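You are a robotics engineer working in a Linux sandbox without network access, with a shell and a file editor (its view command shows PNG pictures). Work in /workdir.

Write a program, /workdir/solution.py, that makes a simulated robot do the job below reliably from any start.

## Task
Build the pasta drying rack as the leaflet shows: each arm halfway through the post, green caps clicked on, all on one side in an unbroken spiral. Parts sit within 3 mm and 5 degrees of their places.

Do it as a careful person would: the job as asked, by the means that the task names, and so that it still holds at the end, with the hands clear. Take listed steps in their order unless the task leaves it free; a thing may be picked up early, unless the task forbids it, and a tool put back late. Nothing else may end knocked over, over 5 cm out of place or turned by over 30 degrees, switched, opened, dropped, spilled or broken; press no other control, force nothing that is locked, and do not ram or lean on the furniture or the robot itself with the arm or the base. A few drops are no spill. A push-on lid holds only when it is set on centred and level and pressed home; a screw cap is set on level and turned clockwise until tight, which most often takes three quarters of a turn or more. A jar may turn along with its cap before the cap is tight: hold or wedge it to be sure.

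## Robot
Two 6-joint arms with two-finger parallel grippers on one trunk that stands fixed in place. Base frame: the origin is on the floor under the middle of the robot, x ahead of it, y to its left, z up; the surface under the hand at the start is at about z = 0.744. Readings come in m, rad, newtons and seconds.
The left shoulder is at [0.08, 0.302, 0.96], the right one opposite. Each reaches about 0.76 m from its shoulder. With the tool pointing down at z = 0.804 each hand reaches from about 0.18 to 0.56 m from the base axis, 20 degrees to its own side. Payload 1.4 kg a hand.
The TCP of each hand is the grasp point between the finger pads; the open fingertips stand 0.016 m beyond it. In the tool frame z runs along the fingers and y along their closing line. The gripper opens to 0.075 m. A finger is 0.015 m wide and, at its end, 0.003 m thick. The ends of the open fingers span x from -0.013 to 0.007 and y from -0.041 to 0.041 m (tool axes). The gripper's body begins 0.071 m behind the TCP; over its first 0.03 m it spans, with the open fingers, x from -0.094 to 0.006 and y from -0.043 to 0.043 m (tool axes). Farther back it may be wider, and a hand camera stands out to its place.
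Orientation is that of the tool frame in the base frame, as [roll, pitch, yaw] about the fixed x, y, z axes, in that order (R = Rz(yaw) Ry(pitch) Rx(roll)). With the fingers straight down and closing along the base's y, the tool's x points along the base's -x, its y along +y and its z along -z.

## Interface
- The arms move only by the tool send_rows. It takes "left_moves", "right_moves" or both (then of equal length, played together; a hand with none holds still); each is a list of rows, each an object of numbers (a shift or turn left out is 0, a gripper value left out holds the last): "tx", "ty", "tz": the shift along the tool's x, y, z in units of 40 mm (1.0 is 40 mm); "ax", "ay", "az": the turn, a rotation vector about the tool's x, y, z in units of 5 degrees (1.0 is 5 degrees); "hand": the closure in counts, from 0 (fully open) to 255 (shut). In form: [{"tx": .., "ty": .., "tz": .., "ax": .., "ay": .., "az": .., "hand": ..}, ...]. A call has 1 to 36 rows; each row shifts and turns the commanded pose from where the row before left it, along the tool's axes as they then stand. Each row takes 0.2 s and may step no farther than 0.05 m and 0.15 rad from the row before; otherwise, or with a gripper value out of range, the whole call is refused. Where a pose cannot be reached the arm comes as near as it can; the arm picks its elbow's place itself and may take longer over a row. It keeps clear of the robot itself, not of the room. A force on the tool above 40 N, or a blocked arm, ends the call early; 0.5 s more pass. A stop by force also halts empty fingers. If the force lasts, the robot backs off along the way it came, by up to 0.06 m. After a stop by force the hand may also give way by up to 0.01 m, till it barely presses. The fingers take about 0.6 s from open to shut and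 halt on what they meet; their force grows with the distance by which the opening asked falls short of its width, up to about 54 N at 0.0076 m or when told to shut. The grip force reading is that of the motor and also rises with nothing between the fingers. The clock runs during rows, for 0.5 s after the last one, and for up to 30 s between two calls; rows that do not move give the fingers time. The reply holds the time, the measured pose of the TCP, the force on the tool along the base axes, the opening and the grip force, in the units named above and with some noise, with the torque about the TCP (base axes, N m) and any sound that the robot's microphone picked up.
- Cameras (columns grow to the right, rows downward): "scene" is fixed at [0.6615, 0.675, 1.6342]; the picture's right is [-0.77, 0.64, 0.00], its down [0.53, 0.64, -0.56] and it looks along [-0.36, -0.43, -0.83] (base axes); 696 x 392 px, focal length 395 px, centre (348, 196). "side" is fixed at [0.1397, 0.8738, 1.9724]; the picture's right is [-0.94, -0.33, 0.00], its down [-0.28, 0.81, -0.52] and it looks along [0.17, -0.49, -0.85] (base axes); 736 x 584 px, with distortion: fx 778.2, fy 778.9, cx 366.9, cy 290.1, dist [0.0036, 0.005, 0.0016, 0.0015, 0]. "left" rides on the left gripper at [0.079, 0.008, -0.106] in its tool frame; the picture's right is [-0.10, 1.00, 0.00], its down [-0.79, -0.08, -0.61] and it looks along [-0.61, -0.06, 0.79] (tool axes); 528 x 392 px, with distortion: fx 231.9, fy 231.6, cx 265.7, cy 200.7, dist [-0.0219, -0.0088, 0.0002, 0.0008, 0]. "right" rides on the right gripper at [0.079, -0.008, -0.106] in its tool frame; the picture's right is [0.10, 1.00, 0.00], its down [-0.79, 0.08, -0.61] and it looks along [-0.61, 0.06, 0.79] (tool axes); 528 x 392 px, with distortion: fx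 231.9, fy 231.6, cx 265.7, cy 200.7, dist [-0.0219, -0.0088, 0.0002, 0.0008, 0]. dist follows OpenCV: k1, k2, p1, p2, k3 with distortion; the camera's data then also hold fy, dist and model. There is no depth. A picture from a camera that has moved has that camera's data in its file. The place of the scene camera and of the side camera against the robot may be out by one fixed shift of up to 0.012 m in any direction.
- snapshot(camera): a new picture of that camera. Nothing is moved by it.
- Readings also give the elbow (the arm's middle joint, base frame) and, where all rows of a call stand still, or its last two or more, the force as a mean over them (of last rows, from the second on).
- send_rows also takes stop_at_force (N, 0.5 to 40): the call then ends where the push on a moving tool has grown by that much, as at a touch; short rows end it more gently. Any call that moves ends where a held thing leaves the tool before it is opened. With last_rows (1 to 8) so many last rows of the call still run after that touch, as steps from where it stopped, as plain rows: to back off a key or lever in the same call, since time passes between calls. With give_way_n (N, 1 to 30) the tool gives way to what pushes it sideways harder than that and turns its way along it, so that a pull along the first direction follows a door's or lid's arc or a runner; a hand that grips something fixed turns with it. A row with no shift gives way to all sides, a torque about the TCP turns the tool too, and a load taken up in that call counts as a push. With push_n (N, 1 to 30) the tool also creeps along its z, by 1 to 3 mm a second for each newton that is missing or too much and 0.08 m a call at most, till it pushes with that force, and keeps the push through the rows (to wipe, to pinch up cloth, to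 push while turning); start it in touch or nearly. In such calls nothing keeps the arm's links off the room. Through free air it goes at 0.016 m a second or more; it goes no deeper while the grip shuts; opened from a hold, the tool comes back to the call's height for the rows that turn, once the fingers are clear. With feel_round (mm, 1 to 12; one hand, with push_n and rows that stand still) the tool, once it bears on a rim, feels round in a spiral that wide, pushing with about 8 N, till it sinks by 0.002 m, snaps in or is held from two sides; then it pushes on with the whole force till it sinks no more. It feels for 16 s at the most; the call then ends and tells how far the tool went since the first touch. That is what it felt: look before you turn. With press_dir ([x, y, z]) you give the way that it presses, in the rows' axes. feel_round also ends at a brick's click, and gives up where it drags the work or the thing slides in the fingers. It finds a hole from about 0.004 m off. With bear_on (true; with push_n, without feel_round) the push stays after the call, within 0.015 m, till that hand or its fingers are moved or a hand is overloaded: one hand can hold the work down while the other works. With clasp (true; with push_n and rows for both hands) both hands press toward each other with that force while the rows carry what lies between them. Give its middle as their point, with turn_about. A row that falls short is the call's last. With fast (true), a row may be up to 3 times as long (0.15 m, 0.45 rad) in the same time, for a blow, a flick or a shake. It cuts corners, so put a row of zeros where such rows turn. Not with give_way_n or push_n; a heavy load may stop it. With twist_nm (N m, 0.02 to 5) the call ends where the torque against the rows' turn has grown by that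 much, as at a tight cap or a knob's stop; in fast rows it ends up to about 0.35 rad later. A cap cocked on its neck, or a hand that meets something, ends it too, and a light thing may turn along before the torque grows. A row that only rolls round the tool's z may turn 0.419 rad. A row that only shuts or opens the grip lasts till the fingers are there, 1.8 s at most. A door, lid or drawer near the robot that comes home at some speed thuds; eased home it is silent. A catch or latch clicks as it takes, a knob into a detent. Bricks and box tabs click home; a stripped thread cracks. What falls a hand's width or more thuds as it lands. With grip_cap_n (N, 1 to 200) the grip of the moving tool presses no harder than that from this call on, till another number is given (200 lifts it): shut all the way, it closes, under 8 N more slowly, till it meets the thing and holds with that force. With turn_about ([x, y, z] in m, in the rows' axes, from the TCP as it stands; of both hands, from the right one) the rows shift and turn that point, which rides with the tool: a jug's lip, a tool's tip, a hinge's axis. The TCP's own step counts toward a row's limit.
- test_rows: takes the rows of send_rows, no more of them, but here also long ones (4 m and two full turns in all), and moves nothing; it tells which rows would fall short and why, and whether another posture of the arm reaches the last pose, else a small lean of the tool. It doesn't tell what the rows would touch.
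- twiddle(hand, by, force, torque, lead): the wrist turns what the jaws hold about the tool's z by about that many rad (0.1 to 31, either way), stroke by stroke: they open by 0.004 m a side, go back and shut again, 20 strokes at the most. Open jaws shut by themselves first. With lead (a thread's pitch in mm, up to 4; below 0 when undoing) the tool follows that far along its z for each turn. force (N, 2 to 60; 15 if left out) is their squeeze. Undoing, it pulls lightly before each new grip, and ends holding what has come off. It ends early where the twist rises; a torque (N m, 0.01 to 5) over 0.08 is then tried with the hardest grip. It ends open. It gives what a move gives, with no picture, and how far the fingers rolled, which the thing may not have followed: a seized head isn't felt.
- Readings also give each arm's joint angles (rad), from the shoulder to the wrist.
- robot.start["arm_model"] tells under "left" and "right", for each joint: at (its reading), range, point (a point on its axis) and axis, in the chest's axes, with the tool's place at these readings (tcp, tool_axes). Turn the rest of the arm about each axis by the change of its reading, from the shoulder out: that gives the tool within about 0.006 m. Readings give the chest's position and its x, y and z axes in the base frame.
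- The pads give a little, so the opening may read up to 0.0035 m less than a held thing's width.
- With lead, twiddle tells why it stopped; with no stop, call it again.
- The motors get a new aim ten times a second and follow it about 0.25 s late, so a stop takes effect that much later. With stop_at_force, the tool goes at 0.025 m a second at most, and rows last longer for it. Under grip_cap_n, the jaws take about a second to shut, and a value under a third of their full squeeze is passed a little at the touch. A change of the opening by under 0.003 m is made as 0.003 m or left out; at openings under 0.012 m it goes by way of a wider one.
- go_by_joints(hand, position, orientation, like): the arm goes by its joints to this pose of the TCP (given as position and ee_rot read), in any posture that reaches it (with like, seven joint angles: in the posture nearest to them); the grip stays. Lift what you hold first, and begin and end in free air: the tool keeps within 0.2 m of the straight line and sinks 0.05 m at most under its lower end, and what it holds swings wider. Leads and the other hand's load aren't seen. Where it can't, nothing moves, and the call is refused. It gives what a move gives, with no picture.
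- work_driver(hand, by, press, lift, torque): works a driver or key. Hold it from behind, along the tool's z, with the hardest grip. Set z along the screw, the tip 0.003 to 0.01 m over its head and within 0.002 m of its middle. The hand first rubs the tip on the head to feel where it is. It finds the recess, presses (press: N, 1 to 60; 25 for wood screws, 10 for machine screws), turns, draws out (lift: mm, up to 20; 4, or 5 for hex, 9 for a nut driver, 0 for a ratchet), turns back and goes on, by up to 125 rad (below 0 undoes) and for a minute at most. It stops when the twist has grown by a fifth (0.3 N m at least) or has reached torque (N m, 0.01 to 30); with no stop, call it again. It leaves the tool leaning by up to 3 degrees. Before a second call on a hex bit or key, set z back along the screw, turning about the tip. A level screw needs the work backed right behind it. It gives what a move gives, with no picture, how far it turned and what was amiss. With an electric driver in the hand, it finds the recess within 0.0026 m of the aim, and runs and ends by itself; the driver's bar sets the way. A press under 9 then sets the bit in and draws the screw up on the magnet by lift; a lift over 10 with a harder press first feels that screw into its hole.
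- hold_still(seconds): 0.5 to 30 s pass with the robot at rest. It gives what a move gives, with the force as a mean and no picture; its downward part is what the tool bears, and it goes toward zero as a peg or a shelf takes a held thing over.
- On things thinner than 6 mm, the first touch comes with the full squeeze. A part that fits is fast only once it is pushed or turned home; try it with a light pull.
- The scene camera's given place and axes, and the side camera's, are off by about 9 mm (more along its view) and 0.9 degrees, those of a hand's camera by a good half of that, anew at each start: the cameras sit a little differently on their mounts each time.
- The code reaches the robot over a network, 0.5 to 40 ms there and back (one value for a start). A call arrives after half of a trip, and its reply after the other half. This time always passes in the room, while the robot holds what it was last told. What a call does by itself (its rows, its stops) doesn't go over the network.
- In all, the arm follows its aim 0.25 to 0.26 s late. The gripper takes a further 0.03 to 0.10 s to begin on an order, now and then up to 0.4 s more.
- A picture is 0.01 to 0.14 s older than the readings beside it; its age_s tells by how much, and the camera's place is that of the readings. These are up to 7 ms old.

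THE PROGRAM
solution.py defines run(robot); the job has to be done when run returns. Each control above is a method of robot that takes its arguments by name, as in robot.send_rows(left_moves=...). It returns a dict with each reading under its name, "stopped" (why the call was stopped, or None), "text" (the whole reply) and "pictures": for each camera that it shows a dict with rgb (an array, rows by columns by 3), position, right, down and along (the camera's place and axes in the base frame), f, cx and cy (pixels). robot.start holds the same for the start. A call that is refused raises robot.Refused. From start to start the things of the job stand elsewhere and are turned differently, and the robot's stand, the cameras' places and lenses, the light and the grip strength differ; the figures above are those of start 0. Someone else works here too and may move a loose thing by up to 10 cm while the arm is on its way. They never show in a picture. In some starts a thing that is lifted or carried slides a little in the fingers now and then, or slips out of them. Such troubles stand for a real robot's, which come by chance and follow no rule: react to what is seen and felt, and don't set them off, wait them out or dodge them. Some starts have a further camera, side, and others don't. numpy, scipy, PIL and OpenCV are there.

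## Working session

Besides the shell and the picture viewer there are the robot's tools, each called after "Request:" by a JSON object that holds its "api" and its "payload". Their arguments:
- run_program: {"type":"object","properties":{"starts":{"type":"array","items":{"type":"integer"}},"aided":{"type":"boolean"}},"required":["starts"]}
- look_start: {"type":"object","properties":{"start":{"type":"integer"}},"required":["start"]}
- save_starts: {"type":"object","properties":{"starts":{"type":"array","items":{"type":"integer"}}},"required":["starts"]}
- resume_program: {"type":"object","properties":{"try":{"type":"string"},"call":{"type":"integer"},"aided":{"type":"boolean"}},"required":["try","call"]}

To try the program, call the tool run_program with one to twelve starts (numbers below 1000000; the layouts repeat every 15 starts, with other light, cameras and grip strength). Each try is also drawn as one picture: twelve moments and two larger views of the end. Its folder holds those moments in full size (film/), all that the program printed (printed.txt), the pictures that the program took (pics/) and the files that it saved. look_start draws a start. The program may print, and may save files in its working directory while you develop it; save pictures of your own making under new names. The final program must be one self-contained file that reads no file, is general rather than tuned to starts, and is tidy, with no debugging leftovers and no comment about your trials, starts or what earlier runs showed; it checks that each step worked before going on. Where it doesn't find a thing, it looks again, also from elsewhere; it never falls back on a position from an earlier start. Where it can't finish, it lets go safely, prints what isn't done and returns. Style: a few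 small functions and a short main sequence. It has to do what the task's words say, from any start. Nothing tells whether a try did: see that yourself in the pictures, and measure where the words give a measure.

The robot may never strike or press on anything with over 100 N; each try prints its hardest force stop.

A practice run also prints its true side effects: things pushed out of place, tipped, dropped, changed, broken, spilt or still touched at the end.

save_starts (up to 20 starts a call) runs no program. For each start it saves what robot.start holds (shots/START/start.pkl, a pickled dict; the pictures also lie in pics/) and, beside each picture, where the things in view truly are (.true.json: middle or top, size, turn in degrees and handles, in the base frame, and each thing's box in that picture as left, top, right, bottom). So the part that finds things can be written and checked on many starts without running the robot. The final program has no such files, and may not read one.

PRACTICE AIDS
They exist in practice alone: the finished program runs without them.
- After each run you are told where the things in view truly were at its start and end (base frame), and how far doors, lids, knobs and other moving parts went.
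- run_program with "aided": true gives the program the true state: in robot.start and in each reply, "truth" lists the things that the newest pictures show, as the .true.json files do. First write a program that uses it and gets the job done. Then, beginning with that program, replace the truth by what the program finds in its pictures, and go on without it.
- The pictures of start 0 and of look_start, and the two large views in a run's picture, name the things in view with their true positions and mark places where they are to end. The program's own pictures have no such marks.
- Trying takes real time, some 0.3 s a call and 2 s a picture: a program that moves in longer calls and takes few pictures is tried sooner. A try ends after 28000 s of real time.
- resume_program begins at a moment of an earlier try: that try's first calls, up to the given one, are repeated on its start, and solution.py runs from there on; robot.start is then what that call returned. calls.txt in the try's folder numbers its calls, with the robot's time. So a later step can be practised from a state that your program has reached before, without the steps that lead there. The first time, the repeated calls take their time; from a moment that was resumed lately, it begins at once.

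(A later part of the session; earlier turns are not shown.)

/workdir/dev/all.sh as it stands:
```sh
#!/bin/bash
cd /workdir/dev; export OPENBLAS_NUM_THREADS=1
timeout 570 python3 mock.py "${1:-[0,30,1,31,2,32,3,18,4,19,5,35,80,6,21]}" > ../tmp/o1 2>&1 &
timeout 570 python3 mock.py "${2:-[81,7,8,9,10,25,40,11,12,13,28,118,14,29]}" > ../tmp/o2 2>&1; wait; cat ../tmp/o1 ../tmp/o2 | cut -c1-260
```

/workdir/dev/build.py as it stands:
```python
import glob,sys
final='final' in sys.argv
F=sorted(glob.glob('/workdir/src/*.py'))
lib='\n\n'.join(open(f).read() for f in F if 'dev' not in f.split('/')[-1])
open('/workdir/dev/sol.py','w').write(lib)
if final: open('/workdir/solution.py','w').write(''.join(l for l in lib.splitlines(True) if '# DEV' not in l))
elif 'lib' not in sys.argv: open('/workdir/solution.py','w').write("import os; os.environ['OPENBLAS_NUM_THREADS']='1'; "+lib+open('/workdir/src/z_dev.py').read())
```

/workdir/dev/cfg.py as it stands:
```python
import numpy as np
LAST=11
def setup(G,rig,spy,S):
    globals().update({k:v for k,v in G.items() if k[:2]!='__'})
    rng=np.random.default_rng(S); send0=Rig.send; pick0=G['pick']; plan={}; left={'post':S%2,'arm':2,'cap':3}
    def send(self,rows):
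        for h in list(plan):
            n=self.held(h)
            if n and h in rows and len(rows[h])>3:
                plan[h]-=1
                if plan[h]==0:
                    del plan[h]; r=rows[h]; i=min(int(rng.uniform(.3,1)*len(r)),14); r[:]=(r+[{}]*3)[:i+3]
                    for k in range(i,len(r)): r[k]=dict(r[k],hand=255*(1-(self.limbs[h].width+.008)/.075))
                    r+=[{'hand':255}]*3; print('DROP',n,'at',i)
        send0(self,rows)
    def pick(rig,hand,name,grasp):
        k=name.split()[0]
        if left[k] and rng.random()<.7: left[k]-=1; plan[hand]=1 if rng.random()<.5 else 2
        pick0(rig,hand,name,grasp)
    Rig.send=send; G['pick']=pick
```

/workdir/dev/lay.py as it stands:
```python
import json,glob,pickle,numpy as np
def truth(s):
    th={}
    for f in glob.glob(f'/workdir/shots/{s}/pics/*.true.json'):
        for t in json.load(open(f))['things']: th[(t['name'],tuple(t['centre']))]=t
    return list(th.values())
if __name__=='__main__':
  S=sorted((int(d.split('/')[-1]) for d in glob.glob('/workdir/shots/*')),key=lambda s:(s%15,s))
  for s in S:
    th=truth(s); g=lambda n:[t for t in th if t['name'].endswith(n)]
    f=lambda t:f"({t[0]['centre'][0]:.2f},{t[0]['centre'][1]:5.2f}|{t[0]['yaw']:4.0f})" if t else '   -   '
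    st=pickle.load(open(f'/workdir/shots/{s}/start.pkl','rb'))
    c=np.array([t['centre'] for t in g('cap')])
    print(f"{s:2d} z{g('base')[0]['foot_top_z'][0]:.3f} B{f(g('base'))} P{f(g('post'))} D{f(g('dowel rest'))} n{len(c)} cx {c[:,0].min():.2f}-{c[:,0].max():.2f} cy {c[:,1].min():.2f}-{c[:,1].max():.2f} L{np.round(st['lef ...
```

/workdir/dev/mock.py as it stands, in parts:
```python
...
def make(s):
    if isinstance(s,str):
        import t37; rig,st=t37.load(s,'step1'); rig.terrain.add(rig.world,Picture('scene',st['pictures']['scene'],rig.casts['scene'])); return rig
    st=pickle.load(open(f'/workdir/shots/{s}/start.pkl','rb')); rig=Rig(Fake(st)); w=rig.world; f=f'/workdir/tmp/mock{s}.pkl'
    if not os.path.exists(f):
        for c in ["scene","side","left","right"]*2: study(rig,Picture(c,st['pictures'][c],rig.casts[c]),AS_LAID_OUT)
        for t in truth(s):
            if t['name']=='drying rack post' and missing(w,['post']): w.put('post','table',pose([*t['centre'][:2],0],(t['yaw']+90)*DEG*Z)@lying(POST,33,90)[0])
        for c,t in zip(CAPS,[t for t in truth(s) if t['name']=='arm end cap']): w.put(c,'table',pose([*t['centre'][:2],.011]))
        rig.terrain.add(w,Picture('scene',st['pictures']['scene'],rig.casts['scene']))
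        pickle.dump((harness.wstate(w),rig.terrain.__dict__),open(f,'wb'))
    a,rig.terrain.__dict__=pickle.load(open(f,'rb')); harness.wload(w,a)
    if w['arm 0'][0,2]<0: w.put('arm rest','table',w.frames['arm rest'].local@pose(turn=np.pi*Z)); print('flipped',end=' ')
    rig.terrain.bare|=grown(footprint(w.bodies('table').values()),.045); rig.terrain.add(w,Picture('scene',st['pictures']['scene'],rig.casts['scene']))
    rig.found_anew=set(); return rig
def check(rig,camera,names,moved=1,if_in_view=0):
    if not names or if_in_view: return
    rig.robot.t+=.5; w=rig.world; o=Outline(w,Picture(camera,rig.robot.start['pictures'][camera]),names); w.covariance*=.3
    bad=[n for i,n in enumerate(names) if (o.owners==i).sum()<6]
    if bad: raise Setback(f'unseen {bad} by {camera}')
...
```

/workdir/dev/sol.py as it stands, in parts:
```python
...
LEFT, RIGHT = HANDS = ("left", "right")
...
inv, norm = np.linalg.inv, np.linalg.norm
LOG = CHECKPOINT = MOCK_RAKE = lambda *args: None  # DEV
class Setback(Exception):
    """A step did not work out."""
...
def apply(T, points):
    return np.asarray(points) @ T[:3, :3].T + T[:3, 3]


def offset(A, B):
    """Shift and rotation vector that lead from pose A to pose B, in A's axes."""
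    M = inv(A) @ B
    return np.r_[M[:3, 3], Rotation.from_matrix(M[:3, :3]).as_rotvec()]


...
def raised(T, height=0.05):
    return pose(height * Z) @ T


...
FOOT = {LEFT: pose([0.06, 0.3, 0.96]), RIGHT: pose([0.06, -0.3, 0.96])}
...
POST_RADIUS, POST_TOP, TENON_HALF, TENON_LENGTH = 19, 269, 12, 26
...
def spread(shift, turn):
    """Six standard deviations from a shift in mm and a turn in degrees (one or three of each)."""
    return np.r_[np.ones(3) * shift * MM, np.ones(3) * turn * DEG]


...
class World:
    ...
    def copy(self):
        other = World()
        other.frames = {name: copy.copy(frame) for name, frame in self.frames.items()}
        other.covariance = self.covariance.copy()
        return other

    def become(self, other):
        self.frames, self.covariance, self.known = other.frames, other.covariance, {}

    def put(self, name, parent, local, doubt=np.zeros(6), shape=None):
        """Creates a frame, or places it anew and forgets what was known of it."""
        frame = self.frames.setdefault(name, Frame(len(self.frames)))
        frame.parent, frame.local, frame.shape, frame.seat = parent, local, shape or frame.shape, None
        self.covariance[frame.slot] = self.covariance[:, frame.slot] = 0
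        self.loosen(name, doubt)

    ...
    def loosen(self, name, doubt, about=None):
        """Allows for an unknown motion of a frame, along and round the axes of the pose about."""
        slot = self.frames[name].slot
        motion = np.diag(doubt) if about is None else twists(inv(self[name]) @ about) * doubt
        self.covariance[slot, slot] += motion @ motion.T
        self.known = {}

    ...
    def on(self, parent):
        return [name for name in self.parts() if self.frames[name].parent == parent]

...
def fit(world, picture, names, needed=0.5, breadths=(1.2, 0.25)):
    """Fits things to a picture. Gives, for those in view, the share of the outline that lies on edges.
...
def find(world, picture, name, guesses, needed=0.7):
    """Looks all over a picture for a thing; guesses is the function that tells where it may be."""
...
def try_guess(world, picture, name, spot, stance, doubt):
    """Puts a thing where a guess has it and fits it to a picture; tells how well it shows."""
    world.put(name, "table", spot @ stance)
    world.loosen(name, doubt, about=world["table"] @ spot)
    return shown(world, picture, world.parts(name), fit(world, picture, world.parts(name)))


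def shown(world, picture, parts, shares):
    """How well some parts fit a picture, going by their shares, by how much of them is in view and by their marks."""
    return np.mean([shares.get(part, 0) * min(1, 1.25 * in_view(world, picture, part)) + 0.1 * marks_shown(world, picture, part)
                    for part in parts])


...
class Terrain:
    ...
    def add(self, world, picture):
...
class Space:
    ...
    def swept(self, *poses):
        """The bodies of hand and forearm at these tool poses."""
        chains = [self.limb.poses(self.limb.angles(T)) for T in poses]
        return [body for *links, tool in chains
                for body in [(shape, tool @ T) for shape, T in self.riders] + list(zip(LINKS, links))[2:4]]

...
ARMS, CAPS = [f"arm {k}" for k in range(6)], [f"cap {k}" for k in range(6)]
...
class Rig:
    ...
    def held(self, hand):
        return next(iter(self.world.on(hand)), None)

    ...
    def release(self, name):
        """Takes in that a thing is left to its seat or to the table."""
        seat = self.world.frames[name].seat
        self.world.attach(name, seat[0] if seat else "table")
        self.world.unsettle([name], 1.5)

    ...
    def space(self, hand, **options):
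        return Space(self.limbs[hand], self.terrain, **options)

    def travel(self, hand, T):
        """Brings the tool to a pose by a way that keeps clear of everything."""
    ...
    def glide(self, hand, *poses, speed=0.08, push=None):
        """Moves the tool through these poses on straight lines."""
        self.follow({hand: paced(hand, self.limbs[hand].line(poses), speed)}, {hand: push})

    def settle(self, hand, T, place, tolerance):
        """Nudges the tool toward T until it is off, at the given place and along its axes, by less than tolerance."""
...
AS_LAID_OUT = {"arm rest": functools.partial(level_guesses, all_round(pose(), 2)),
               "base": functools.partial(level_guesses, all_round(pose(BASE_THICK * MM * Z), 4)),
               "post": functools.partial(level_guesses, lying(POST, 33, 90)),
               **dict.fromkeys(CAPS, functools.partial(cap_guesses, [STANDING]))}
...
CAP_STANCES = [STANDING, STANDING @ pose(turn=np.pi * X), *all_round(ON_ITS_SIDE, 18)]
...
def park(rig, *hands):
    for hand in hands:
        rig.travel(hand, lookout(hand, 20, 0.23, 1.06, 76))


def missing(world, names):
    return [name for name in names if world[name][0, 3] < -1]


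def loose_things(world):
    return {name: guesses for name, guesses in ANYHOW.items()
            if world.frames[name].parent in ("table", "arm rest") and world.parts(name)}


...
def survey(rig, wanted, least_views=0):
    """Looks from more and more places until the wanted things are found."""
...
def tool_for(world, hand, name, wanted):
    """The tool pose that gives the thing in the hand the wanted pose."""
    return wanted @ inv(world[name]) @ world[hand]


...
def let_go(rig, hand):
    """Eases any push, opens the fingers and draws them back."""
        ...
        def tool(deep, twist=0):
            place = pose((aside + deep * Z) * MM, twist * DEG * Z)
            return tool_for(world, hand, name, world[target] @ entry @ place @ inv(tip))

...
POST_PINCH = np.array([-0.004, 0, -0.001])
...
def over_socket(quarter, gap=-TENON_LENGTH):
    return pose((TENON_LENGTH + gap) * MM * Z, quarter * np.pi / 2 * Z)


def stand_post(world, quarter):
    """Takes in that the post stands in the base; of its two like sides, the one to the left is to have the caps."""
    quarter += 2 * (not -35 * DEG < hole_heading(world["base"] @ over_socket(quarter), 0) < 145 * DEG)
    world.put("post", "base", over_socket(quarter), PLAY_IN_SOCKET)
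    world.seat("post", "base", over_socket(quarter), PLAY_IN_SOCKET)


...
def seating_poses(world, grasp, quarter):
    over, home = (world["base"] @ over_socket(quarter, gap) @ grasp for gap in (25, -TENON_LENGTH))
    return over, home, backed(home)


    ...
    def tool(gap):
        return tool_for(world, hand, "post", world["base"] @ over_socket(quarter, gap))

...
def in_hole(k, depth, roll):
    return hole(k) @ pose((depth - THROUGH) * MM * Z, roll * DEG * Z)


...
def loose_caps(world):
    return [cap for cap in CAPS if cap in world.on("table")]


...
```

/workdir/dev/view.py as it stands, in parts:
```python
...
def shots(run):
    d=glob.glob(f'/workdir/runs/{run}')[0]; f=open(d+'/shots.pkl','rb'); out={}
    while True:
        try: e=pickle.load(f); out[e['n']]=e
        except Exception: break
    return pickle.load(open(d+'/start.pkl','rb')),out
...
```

```bash
cd /workdir && sed -i 's/found_anew/doubtful/g' src/*.py dev/mock.py && dev/e <<'E'
sub('c','''        self.material = np.dstack([(warmth - cast - 0.06) / 0.18, (green - 0.045) / 0.1, (140 - level) / 50,
                                   np.minimum(cast - warmth - 0.09, 0.16 - green) / 0.1]).clip(0, 1)''',
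'''        self.material = np.dstack([(warmth - cast - 0.06) / 0.18, (green - np.maximum(warmth / 2 - 0.03, 0.045)) / 0.1,
                                   (140 - level) / 50, np.minimum(cast - warmth - 0.09, 0.16 - green) / 0.1]).clip(0, 1)''')
sub('h','''    elif share < 0.92 and name not in CAPS + world.on("arm rest") + missing(world, [name]):''',
'''    elif share < 0.92 and name in rig.doubtful.difference(CAPS, missing(world, [name])):''')
sub('h','''            world.become(second)
            rig.doubtful.add(name)
''','''            world.become(second)
''')
sub('h','''    survey(rig, loose_things(world), least_views)
''','''    rig.doubtful.add("base")
    survey(rig, loose_things(world), least_views)
''')
sub('g','''                raise Setback(name + " did not show where expected")''','''                self.doubtful.add(name)
                raise Setback(name + " did not show where expected")''')
sub('g','''        """Nudges the tool toward T until it is off, at the given place and along its axes, by less than tolerance."""''',
'''        """Nudges the tool toward T until it is within tolerance at a place, along that place's axes; gives the miss in mm."""''')
sub('g','''                break
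            self.glide(hand, T)
''','''                break
            self.glide(hand, T)
        return norm(miss)
''')
sub('i','''        rig.settle(hand, tool(-3), world[target] @ entry, (0.8, 0.8, 2))
''','''        if rig.settle(hand, tool(-3), world[target] @ entry, (0.8, 0.8, 2)) > 6:
            break
''')
sub('j','''    rig.travel(hand, tool(25))
    rig.check(hand, ["post"], 4)
    eyes, way = [], rig.space(hand).swept(*seating_poses(world, grasp, quarter))''','''    bring(rig, hand, raised(world["base"] @ over_socket(quarter, 0), 0.025))
    eyes, way = [], rig.space(hand).swept(*seating_poses(world, inv(world["post"]) @ world[hand], quarter))''')
sub('k','''    rig.travel(RIGHT, tool(-25))
    rig.check(RIGHT, [arm], 3)
''','''    bring(rig, RIGHT, world["post"] @ in_hole(k, -25, roll))
''')
sub('i','''    rig.travel(hand, tool_for(world, hand, name, raised(place)))
    rig.check(hand, [name], 3)
''','''    bring(rig, hand, raised(place))
''')
sub('i','def withdraw(','''def bring(rig, hand, wanted):
    """Carries the held thing to a pose, and makes up for any slip in the fingers that shows there."""
    world, name = rig.world, rig.held(hand)
    for _ in range(2):
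        rig.travel(hand, tool_for(world, hand, name, wanted))
        rig.check(hand, [name], 3.5)
        if norm(offset(world[hand], tool_for(world, hand, name, wanted)) / spread(15, 7)) < 1:
            return


def withdraw(''')
sub('g','''                self.release(name)
                if not''','''                self.release(name)
                limb.aim_known = False
                if not''')
E
cd dev; python3 - <<'E'
from view import *
for run,ns in(('025_start508',(322,375)),('025_start303',(396,430))):
    st,S=shots(run); print([(n,S[n]['cam'][0]) for n in sorted(S) if ns[0]<=n<=ns[1]])
E
grep -h stance ../runs/025_start{202,508,611}/out.txt | awk 'NR%3==0' | sed 's/  */ /g'
```

```text
[(322, 's'), (323, 'l'), (324, 'r'), (326, 'r'), (328, 'r'), (330, 'r'), (333, 'r'), (335, 'r'), (337, 'r'), (342, 'l'), (343, 'l'), (345, 'l'), (349, 'l'), (351, 'l'), (362, 's'), (363, 's'), (364, 'l'), (365, 'r'), (367, 'l'), (369, 'r'), (373, 'r'), (375, 'r')]
[(396, 's'), (397, 's'), (398, 'l'), (399, 'r'), (403, 'r'), (405, 'r'), (406, 'r'), (409, 'r'), (412, 'r'), (414, 'r'), (418, 'r'), (421, 'r'), (423, 'r'), (427, 'r'), (429, 'r')]
 stance cap 4 0 [305 280 122 109 93 134 170 277 282 269 250 120 107 110 116 124 224 253 248 235]
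 stance cap 4 0 [302 279 106 112 109 128 231 259 284 260 230 129 114 117 144 204 228 243 238 234]
 stance cap 4 8 [192 132 111 107 108 149 278 304 305 300 236 132 123 102 125 261 274 271 252 184]
 stance cap 0 0 [310 274 245 130 118 137 114 124 237 261 284 264 199 144 126 128 108 219 242 258]
 stance cap 0 9 [179 156 244 135 136 174 139 296 307 308 308 247 132 116 126 112 220 285 283 281]
 stance cap 0 9 [304 247 117 118 131 126 157 243 305 310 290 146 154 142 111 107 235 283 280 265]
 stance cap 2 0 [319 280 282 284 264 208 169 158 153 241 302 302 301 204 143 155 167 158 256 281]
 stance cap 2 0 [319 280 290 226 190 164 148 144 264 291 292 292 220 142 138 121 142 260 288 290]
 stance cap 2 0 [319 280 288 290 285 200 199 149 144 162 296 297 295 188 164 137 110 169 224 284]
```

```bash
cd /workdir && dev/e <<'E'
sub('h','''    """Pictures of a thing from up to three sides, taken by the nearer hand as far as it can."""''','''    """Pictures of a thing from two sides and from above, taken by the nearer hand as far as it can."""''')
sub('h','pitches=(42, 58, 74), earlier=eyes))','(40, 55) if len(eyes) < 2 else (70, 85), eyes))')
sub('h','(0.17, 0.21, 0.26)','(0.16, 0.19, 0.24, 0.3)')
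sub('h','''        try_guess(world, picture, cap, spot, CAP_STANCES[scores.argmax()], doubt)
        LOG('   stance', cap, scores.argmax(), np.int32(scores * 100))  # DEV
''','''        LOG('   stance', cap, scores.argmax(), np.int32(scores * 100))  # DEV
    world.put(cap, "table", spot @ CAP_STANCES[scores.argmax()])
    world.loosen(cap, doubt / 2, about=world["table"] @ spot)
''')
E
cd dev; python3 view.py 025_start508,025_start303 "[330,337,375];[405,414,429]" 3 1 pre
```

```text
(no output)
```

View /workdir/tmp/a.png

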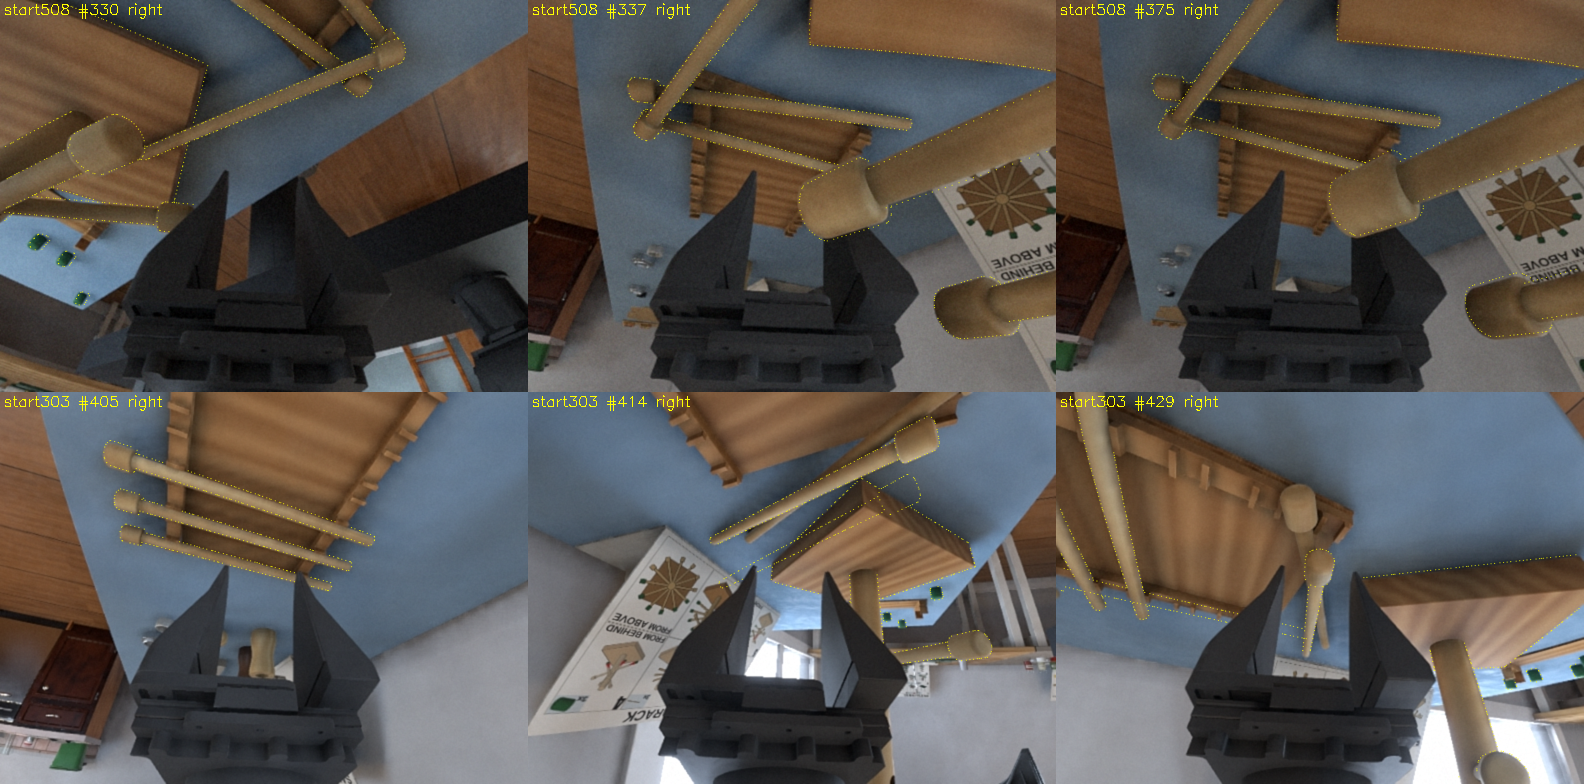

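```bash
cd /workdir && dev/e <<'E'
sub('h','''        if name not in world.on("arm rest") + missing(world, CAPS)[1:] and find(world, picture, name, wanted[name]):
            rig.doubtful.add(name)
            camera_set = True
''','''        if name not in world.on("arm rest") + missing(world, CAPS)[1:]:
            rig.doubtful.add(name)
            camera_set |= find(world, picture, name, wanted[name], needed=0.8 if name in ARMS else 0.7)
    if "post" in rig.taken_from and missing(world, ["post"]):
        find_post_in_socket(world, picture)
''')
sub('e','def find(world, picture, name, guesses, needed=0.7):','def find(world, picture, name, guesses, needed):')
sub('h','''    if missing(rig.world, wanted):
        raise Setback("not found: " + ", ".join(missing(rig.world, wanted)))
''','')
sub('h','def loose_things','''def need(world, names):
    if missing(world, names):
        raise Setback("not found: " + ", ".join(missing(world, names)))


def at_hand(world, names):
    """Those of some like parts whose places are known; there has to be one."""
    known = [name for name in names if not missing(world, [name])]
    need(world, known or names)
    return known


def loose_things''')
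cut('h','''    for name in sorted(rig.doubtful):''',None,'''    for name in sorted(rig.doubtful):
        if name != "base" and name in world.on("table") and not missing(world, [name]):
            park(rig, *HANDS)
            (examine_cap if name in CAPS else examine_rod)(rig, name)
        rig.doubtful.remove(name)
    need(world, ["base", "post"])
''')
sub('m','''    survey(rig, AS_LAID_OUT, least_views=6)
''','''    survey(rig, AS_LAID_OUT, least_views=6)
    need(rig.world, AS_LAID_OUT)
''')
sub('l','for cap in loose_caps(world) for cost, grasp in cap_grasps','for cap in at_hand(world, loose_caps(world)) for cost, grasp in cap_grasps')
sub('l','''    return sorted(caps, key=lambda cap: norm(world[cap][:3, 3] - FOOT[LEFT][:3, 3]))''','''    return sorted(set(caps) - set(missing(world, caps)), key=lambda cap: norm(world[cap][:3, 3] - FOOT[LEFT][:3, 3]))''')
sub('k','sorted(set(ARMS) - set(rig.threaded.values()),','sorted(at_hand(world, [arm for arm in ARMS if arm not in rig.threaded.values()]),')
sub('j','def holes_shown','''def find_post_in_socket(world, picture):
    """A post that left the hand may have dropped into its socket."""
    trial = world.copy()
    stand_post(trial, 0)
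    if shown(trial, picture, ["post"], fit(trial, picture, ["base", "post"])) > 0.8:
        world.become(trial)


def holes_shown''')
cut('j','    for force in (0, 10, 0):','def mount_post','''    for force in (10, 18, 25):
        for share in (0, 1, 0):
            rig.glide(hand, tool(-TENON_LENGTH), speed=0.04, push=(apply(world[hand], POST_PINCH), -share * force * Z))
        rig.check(watcher, ["base", "post"])
        LOG('post miss', offset(world["base"] @ over_socket(quarter), world["post"]) / spread(1, 1))  # DEV
        if offset(world["base"], world["post"])[2] < 0.0035:
            stand_post(world, quarter)
            return let_go(rig, hand)
    raise Setback("the post did not go home")


''')
sub('j','''        raise Setback("the post is not in the base")
    park(rig, RIGHT)''','''        raise Setback("the post is not in the base")
    for hand in HANDS:
        rig.check(hand, ["base", "post"], if_in_view=True)
    park(rig, RIGHT)''')
E
: > dev/cfg.py; dev/all.sh "[81]" "[12]"
```

```text
81 OK t 1010 n 487 cpu 64 [515  30  38 138] [(1, 53)] [51, -27, 40, -130, -83, 40] rake 1 over [6, 15, 16, 12] moved 3 low [('take over post', 6)]
12 OK t 899 n 434 cpu 52 [490 -29  12 149] [(0, 83)] [-36, 40, -130, -74, 40] rake 0 over [15] moved 3 low []
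```

```bash
cd /workdir && cat dev/cfg.py && python3 dev/build.py && wc -l src/*.py && cat dev/rep.sh dev/rep2.sh && cat dev/harness.py && ls
```

```text
   109 src/a_geometry.py
   124 src/b_shapes.py
   399 src/c_vision.py
   128 src/d_armmodel.py
   220 src/e_find.py
   121 src/f_plan.py
   196 src/g_rig.py
   149 src/h_survey.py
   233 src/i_handling.py
   213 src/j_post.py
   296 src/k_arms.py
   236 src/l_caps.py
   133 src/m_main.py
     2 src/z_dev.py
  2559 total
#!/bin/bash
for d in /workdir/runs/$1_*; do echo "== ${d##*start}"; awk '/^STEP/{s=$2} /see#/{match($0,/#[0-9]+/); n=substr($0,RSTART,RLENGTH)} /SETBACK|NO VIEW|  slid|forget/ && s>0 {print "  s" s, n, $0} /^off/{o=o "|" $0} END{gsub(/off|\[[0-9], [^]]*\]/,"",o); gsub(/ +/," ",o); if(o)print "  " o}' $d/out.txt | sed "s/SETBACK //; s/Setback//; s/'//g" | cut -c1-${2:-150}; done
#!/bin/bash
for d in /workdir/runs/$1_*; do echo -n "== ${d##*start}: "; awk '/^STEP/{s=$2} /#[0-9]/{match($0,/#[0-9]+/); n=substr($0,RSTART,RLENGTH)} /SETBACK|NO VIEW|  slid|forget|flip/ && s>0 {printf "s%s%s %s; ", s, n, $0}' $d/out.txt | sed -E "s/SETBACK //g; s/Setback//g; s/'//g; s/\[[^]]*\]//g; s/slipped out of the (l|r)[a-z]* hand/SLIP/g; s/ +/ /g; s/(\.[0-9]{2})[0-9]+/\1/g; s/did not show where expected/UNSEEN/g"; echo; done
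"""dev logging for real runs: out.txt, shots.pkl (pictures+world before fit), ck_*.pkl checkpoints; cfg.py chooses steps/resume"""
import pickle,sys,os,time,traceback,numpy as np,cv2,copy,runpy
def install(G):
    G=G['run'].__globals__; globals().update({k:v for k,v in G.items() if k[:2]!='__'})
    G['run']=lambda robot:run_dev(G,robot)
def short(n): return ''.join(w[0] if not w[-1].isdigit() else w for w in n.split())
def wstate(w): return {n:(f.parent,f.reading,f.local,f.seat) for n,f in w.frames.items()},w.covariance.copy()
def wload(w,st):
    for n,v in st[0].items(): f=w.frames[n]; f.parent,f.reading,f.local=v[:3]; f.seat=v[3] if len(v)>3 else None
    w.covariance=np.array(st[1],float); w.known={}
class Spy:
    def __init__(s,robot): s.r=robot; s.start=robot.start; s.n=0; s.truth=robot.start.get('truth'); s.Refused=robot.Refused; s.t=0
    def __getattr__(s,name):
        def call(**kw):
            r=getattr(s.r,name)(**kw); s.n+=1; s.truth=r.get('truth') or s.truth; s.t=r.get('time_s',s.t)
            if name!='snapshot' and hasattr(s,'rig'): pickle.dump(dict(n=s.n,name=name,kw=kw,r={k:v for k,v in r.items() if k!='pictures'},aim={h:l.aim for h,l in s.rig.limbs.items()}),s.calls); s.calls.flush()
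            if name=='snapshot': s.pic=r['pictures'][kw['camera']]; return r
            h=kw.get('hand') or ('left' if 'left_moves' in kw else 'right'); rows=kw.get(h+'_moves',[])
            ex=[l for l in r['text'].split('\n') if l and not l.startswith(('left_','right_','time_s','chest','left joints','right joints'))]
            print(f"    #{s.n} t{s.t:.0f} {name[:4]} {h[0]} n{len(rows)}",*[k for k in kw if k[-5:]!='moves' and name=='send_rows'],np.array(r[h+'_position'])*1e3,'F',r[h+'_ft_force'],'w',r[h+'_grip_width'],*(['!!',ex] if ex else []),*(['STOP',r['stopped']] if r['stopped'] else []))
            return r
        return call
def errors(w,th,names):
    out=[]
    for n in names:
        T=[t for t in th or [] if t['name'].endswith(n.split()[0])]
        if not T: continue
        c=apply(w[n],w.frames[n].shape.centre); t=min(T,key=lambda t:norm(c-t['centre']))
        if norm(c-t['centre'])<.04 or n in('base','post'): out.append(f"{short(n)}{np.round((c-t['centre'])/MM).astype(int).tolist()}".replace(' ','')+(f"y{t['yaw']:.0f}t{t['tilt']:.0f}" if n in('base','post') else ''))
    return ' '.join(out)
def run_dev(G,robot):
    np.set_printoptions(precision=1,suppress=True,linewidth=200)
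    cfg=runpy.run_path('/workdir/dev/cfg.py'); out=sys.stdout; sys.stdout=open('out.txt','w',buffering=1)
    spy=Spy(robot); S=int(os.getcwd().split('start')[-1].split('_')[0]); first=0; cur=[0]; t0=time.time()
    if cfg.get('RESUME'):
        d=os.path.dirname(cfg['RESUME']); st=pickle.load(open(cfg['RESUME'],'rb')); spy.start=pickle.load(open(d+'/start.pkl','rb'))
    pickle.dump(dict(spy.start),open('start.pkl','wb'))
    rig=spy.rig=Rig(spy); spy.calls=open('calls.pkl','wb'); shots=open('shots.pkl','wb'); G['LOG']=print
    if cfg.get('RESUME'):
        wload(rig.world,st['world']); rig.__dict__.update(st['rig']); rig.terrain.__dict__.update(st['terrain']); first=st['step']; spy.n=st['n']
        for h in HANDS: rig.limbs[h].__dict__.update(st[h])
    def checkpoint(rig,tag):
        st=dict(world=wstate(rig.world),rig={k:v for k,v in rig.__dict__.items() if k not in('robot','world','terrain','limbs')},terrain=rig.terrain.__dict__,step=cur[0],n=spy.n)
        for h in HANDS: st[h]={k:v for k,v in rig.limbs[h].__dict__.items() if k!='world'}
        st['rig']['reply']=dict(rig.reply); pickle.dump(st,open(f'ck_{spy.n}_{tag}.pkl','wb'))
    G['CHECKPOINT']=checkpoint; pic0=Rig.picture; fit0=G['fit']; depth=[0]
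    def picture(self,camera):
        p=pic0(self,camera); a,b=wstate(self.world); pickle.dump(dict(n=spy.n,cam=camera,pic=spy.pic,world=(a,b.astype(np.float32)),truth=spy.truth),shots); shots.flush(); return p
    def fit(w,p,names,*a,**k):
        depth[0]+=1
        try: sh=fit0(w,p,names,*a,**k)
        finally: depth[0]-=1
        if w is rig.world and not depth[0]:
            key=[n for n in sh if w.frames[n].parent in HANDS or n in('base','post')]; sh0=sh; sh={n:v for n,v in sh.items() if n in key or v<.5 or w.rides_on(n,'base')}
            print(f'   see#{spy.n}',p.camera[:5],' '.join(f'{short(n)}:{v*100:.0f}' for n,v in sh.items()),'|',errors(w,spy.truth,key)); sh=sh0
        return sh
    Rig.picture=picture; G['fit']=fit
    try:
        if 'setup' in cfg: cfg['setup'](G,rig,spy,S)
        if 'experiment' in cfg: cfg['experiment'](G,rig,spy,S); return
        for i,(step,*args) in list(enumerate(STEPS))[first:cfg.get('LAST')]:
            cur[0]=i; print(f'STEP {i} {step.__name__} {args} call {spy.n} t {spy.t:.0f} real {time.time()-t0:.0f}'); checkpoint(rig,f'step{i}')
            persist(rig,step,*args)
        cur[0]+=1; checkpoint(rig,'end'); print('END',file=out)
    except Exception as e:
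        traceback.print_exc(file=sys.stdout); print('FAILED step',cur[0],repr(e)[:150],file=out)
__pycache__
dev
pics
runs
shots
solution.py
src
start0
tmp
```

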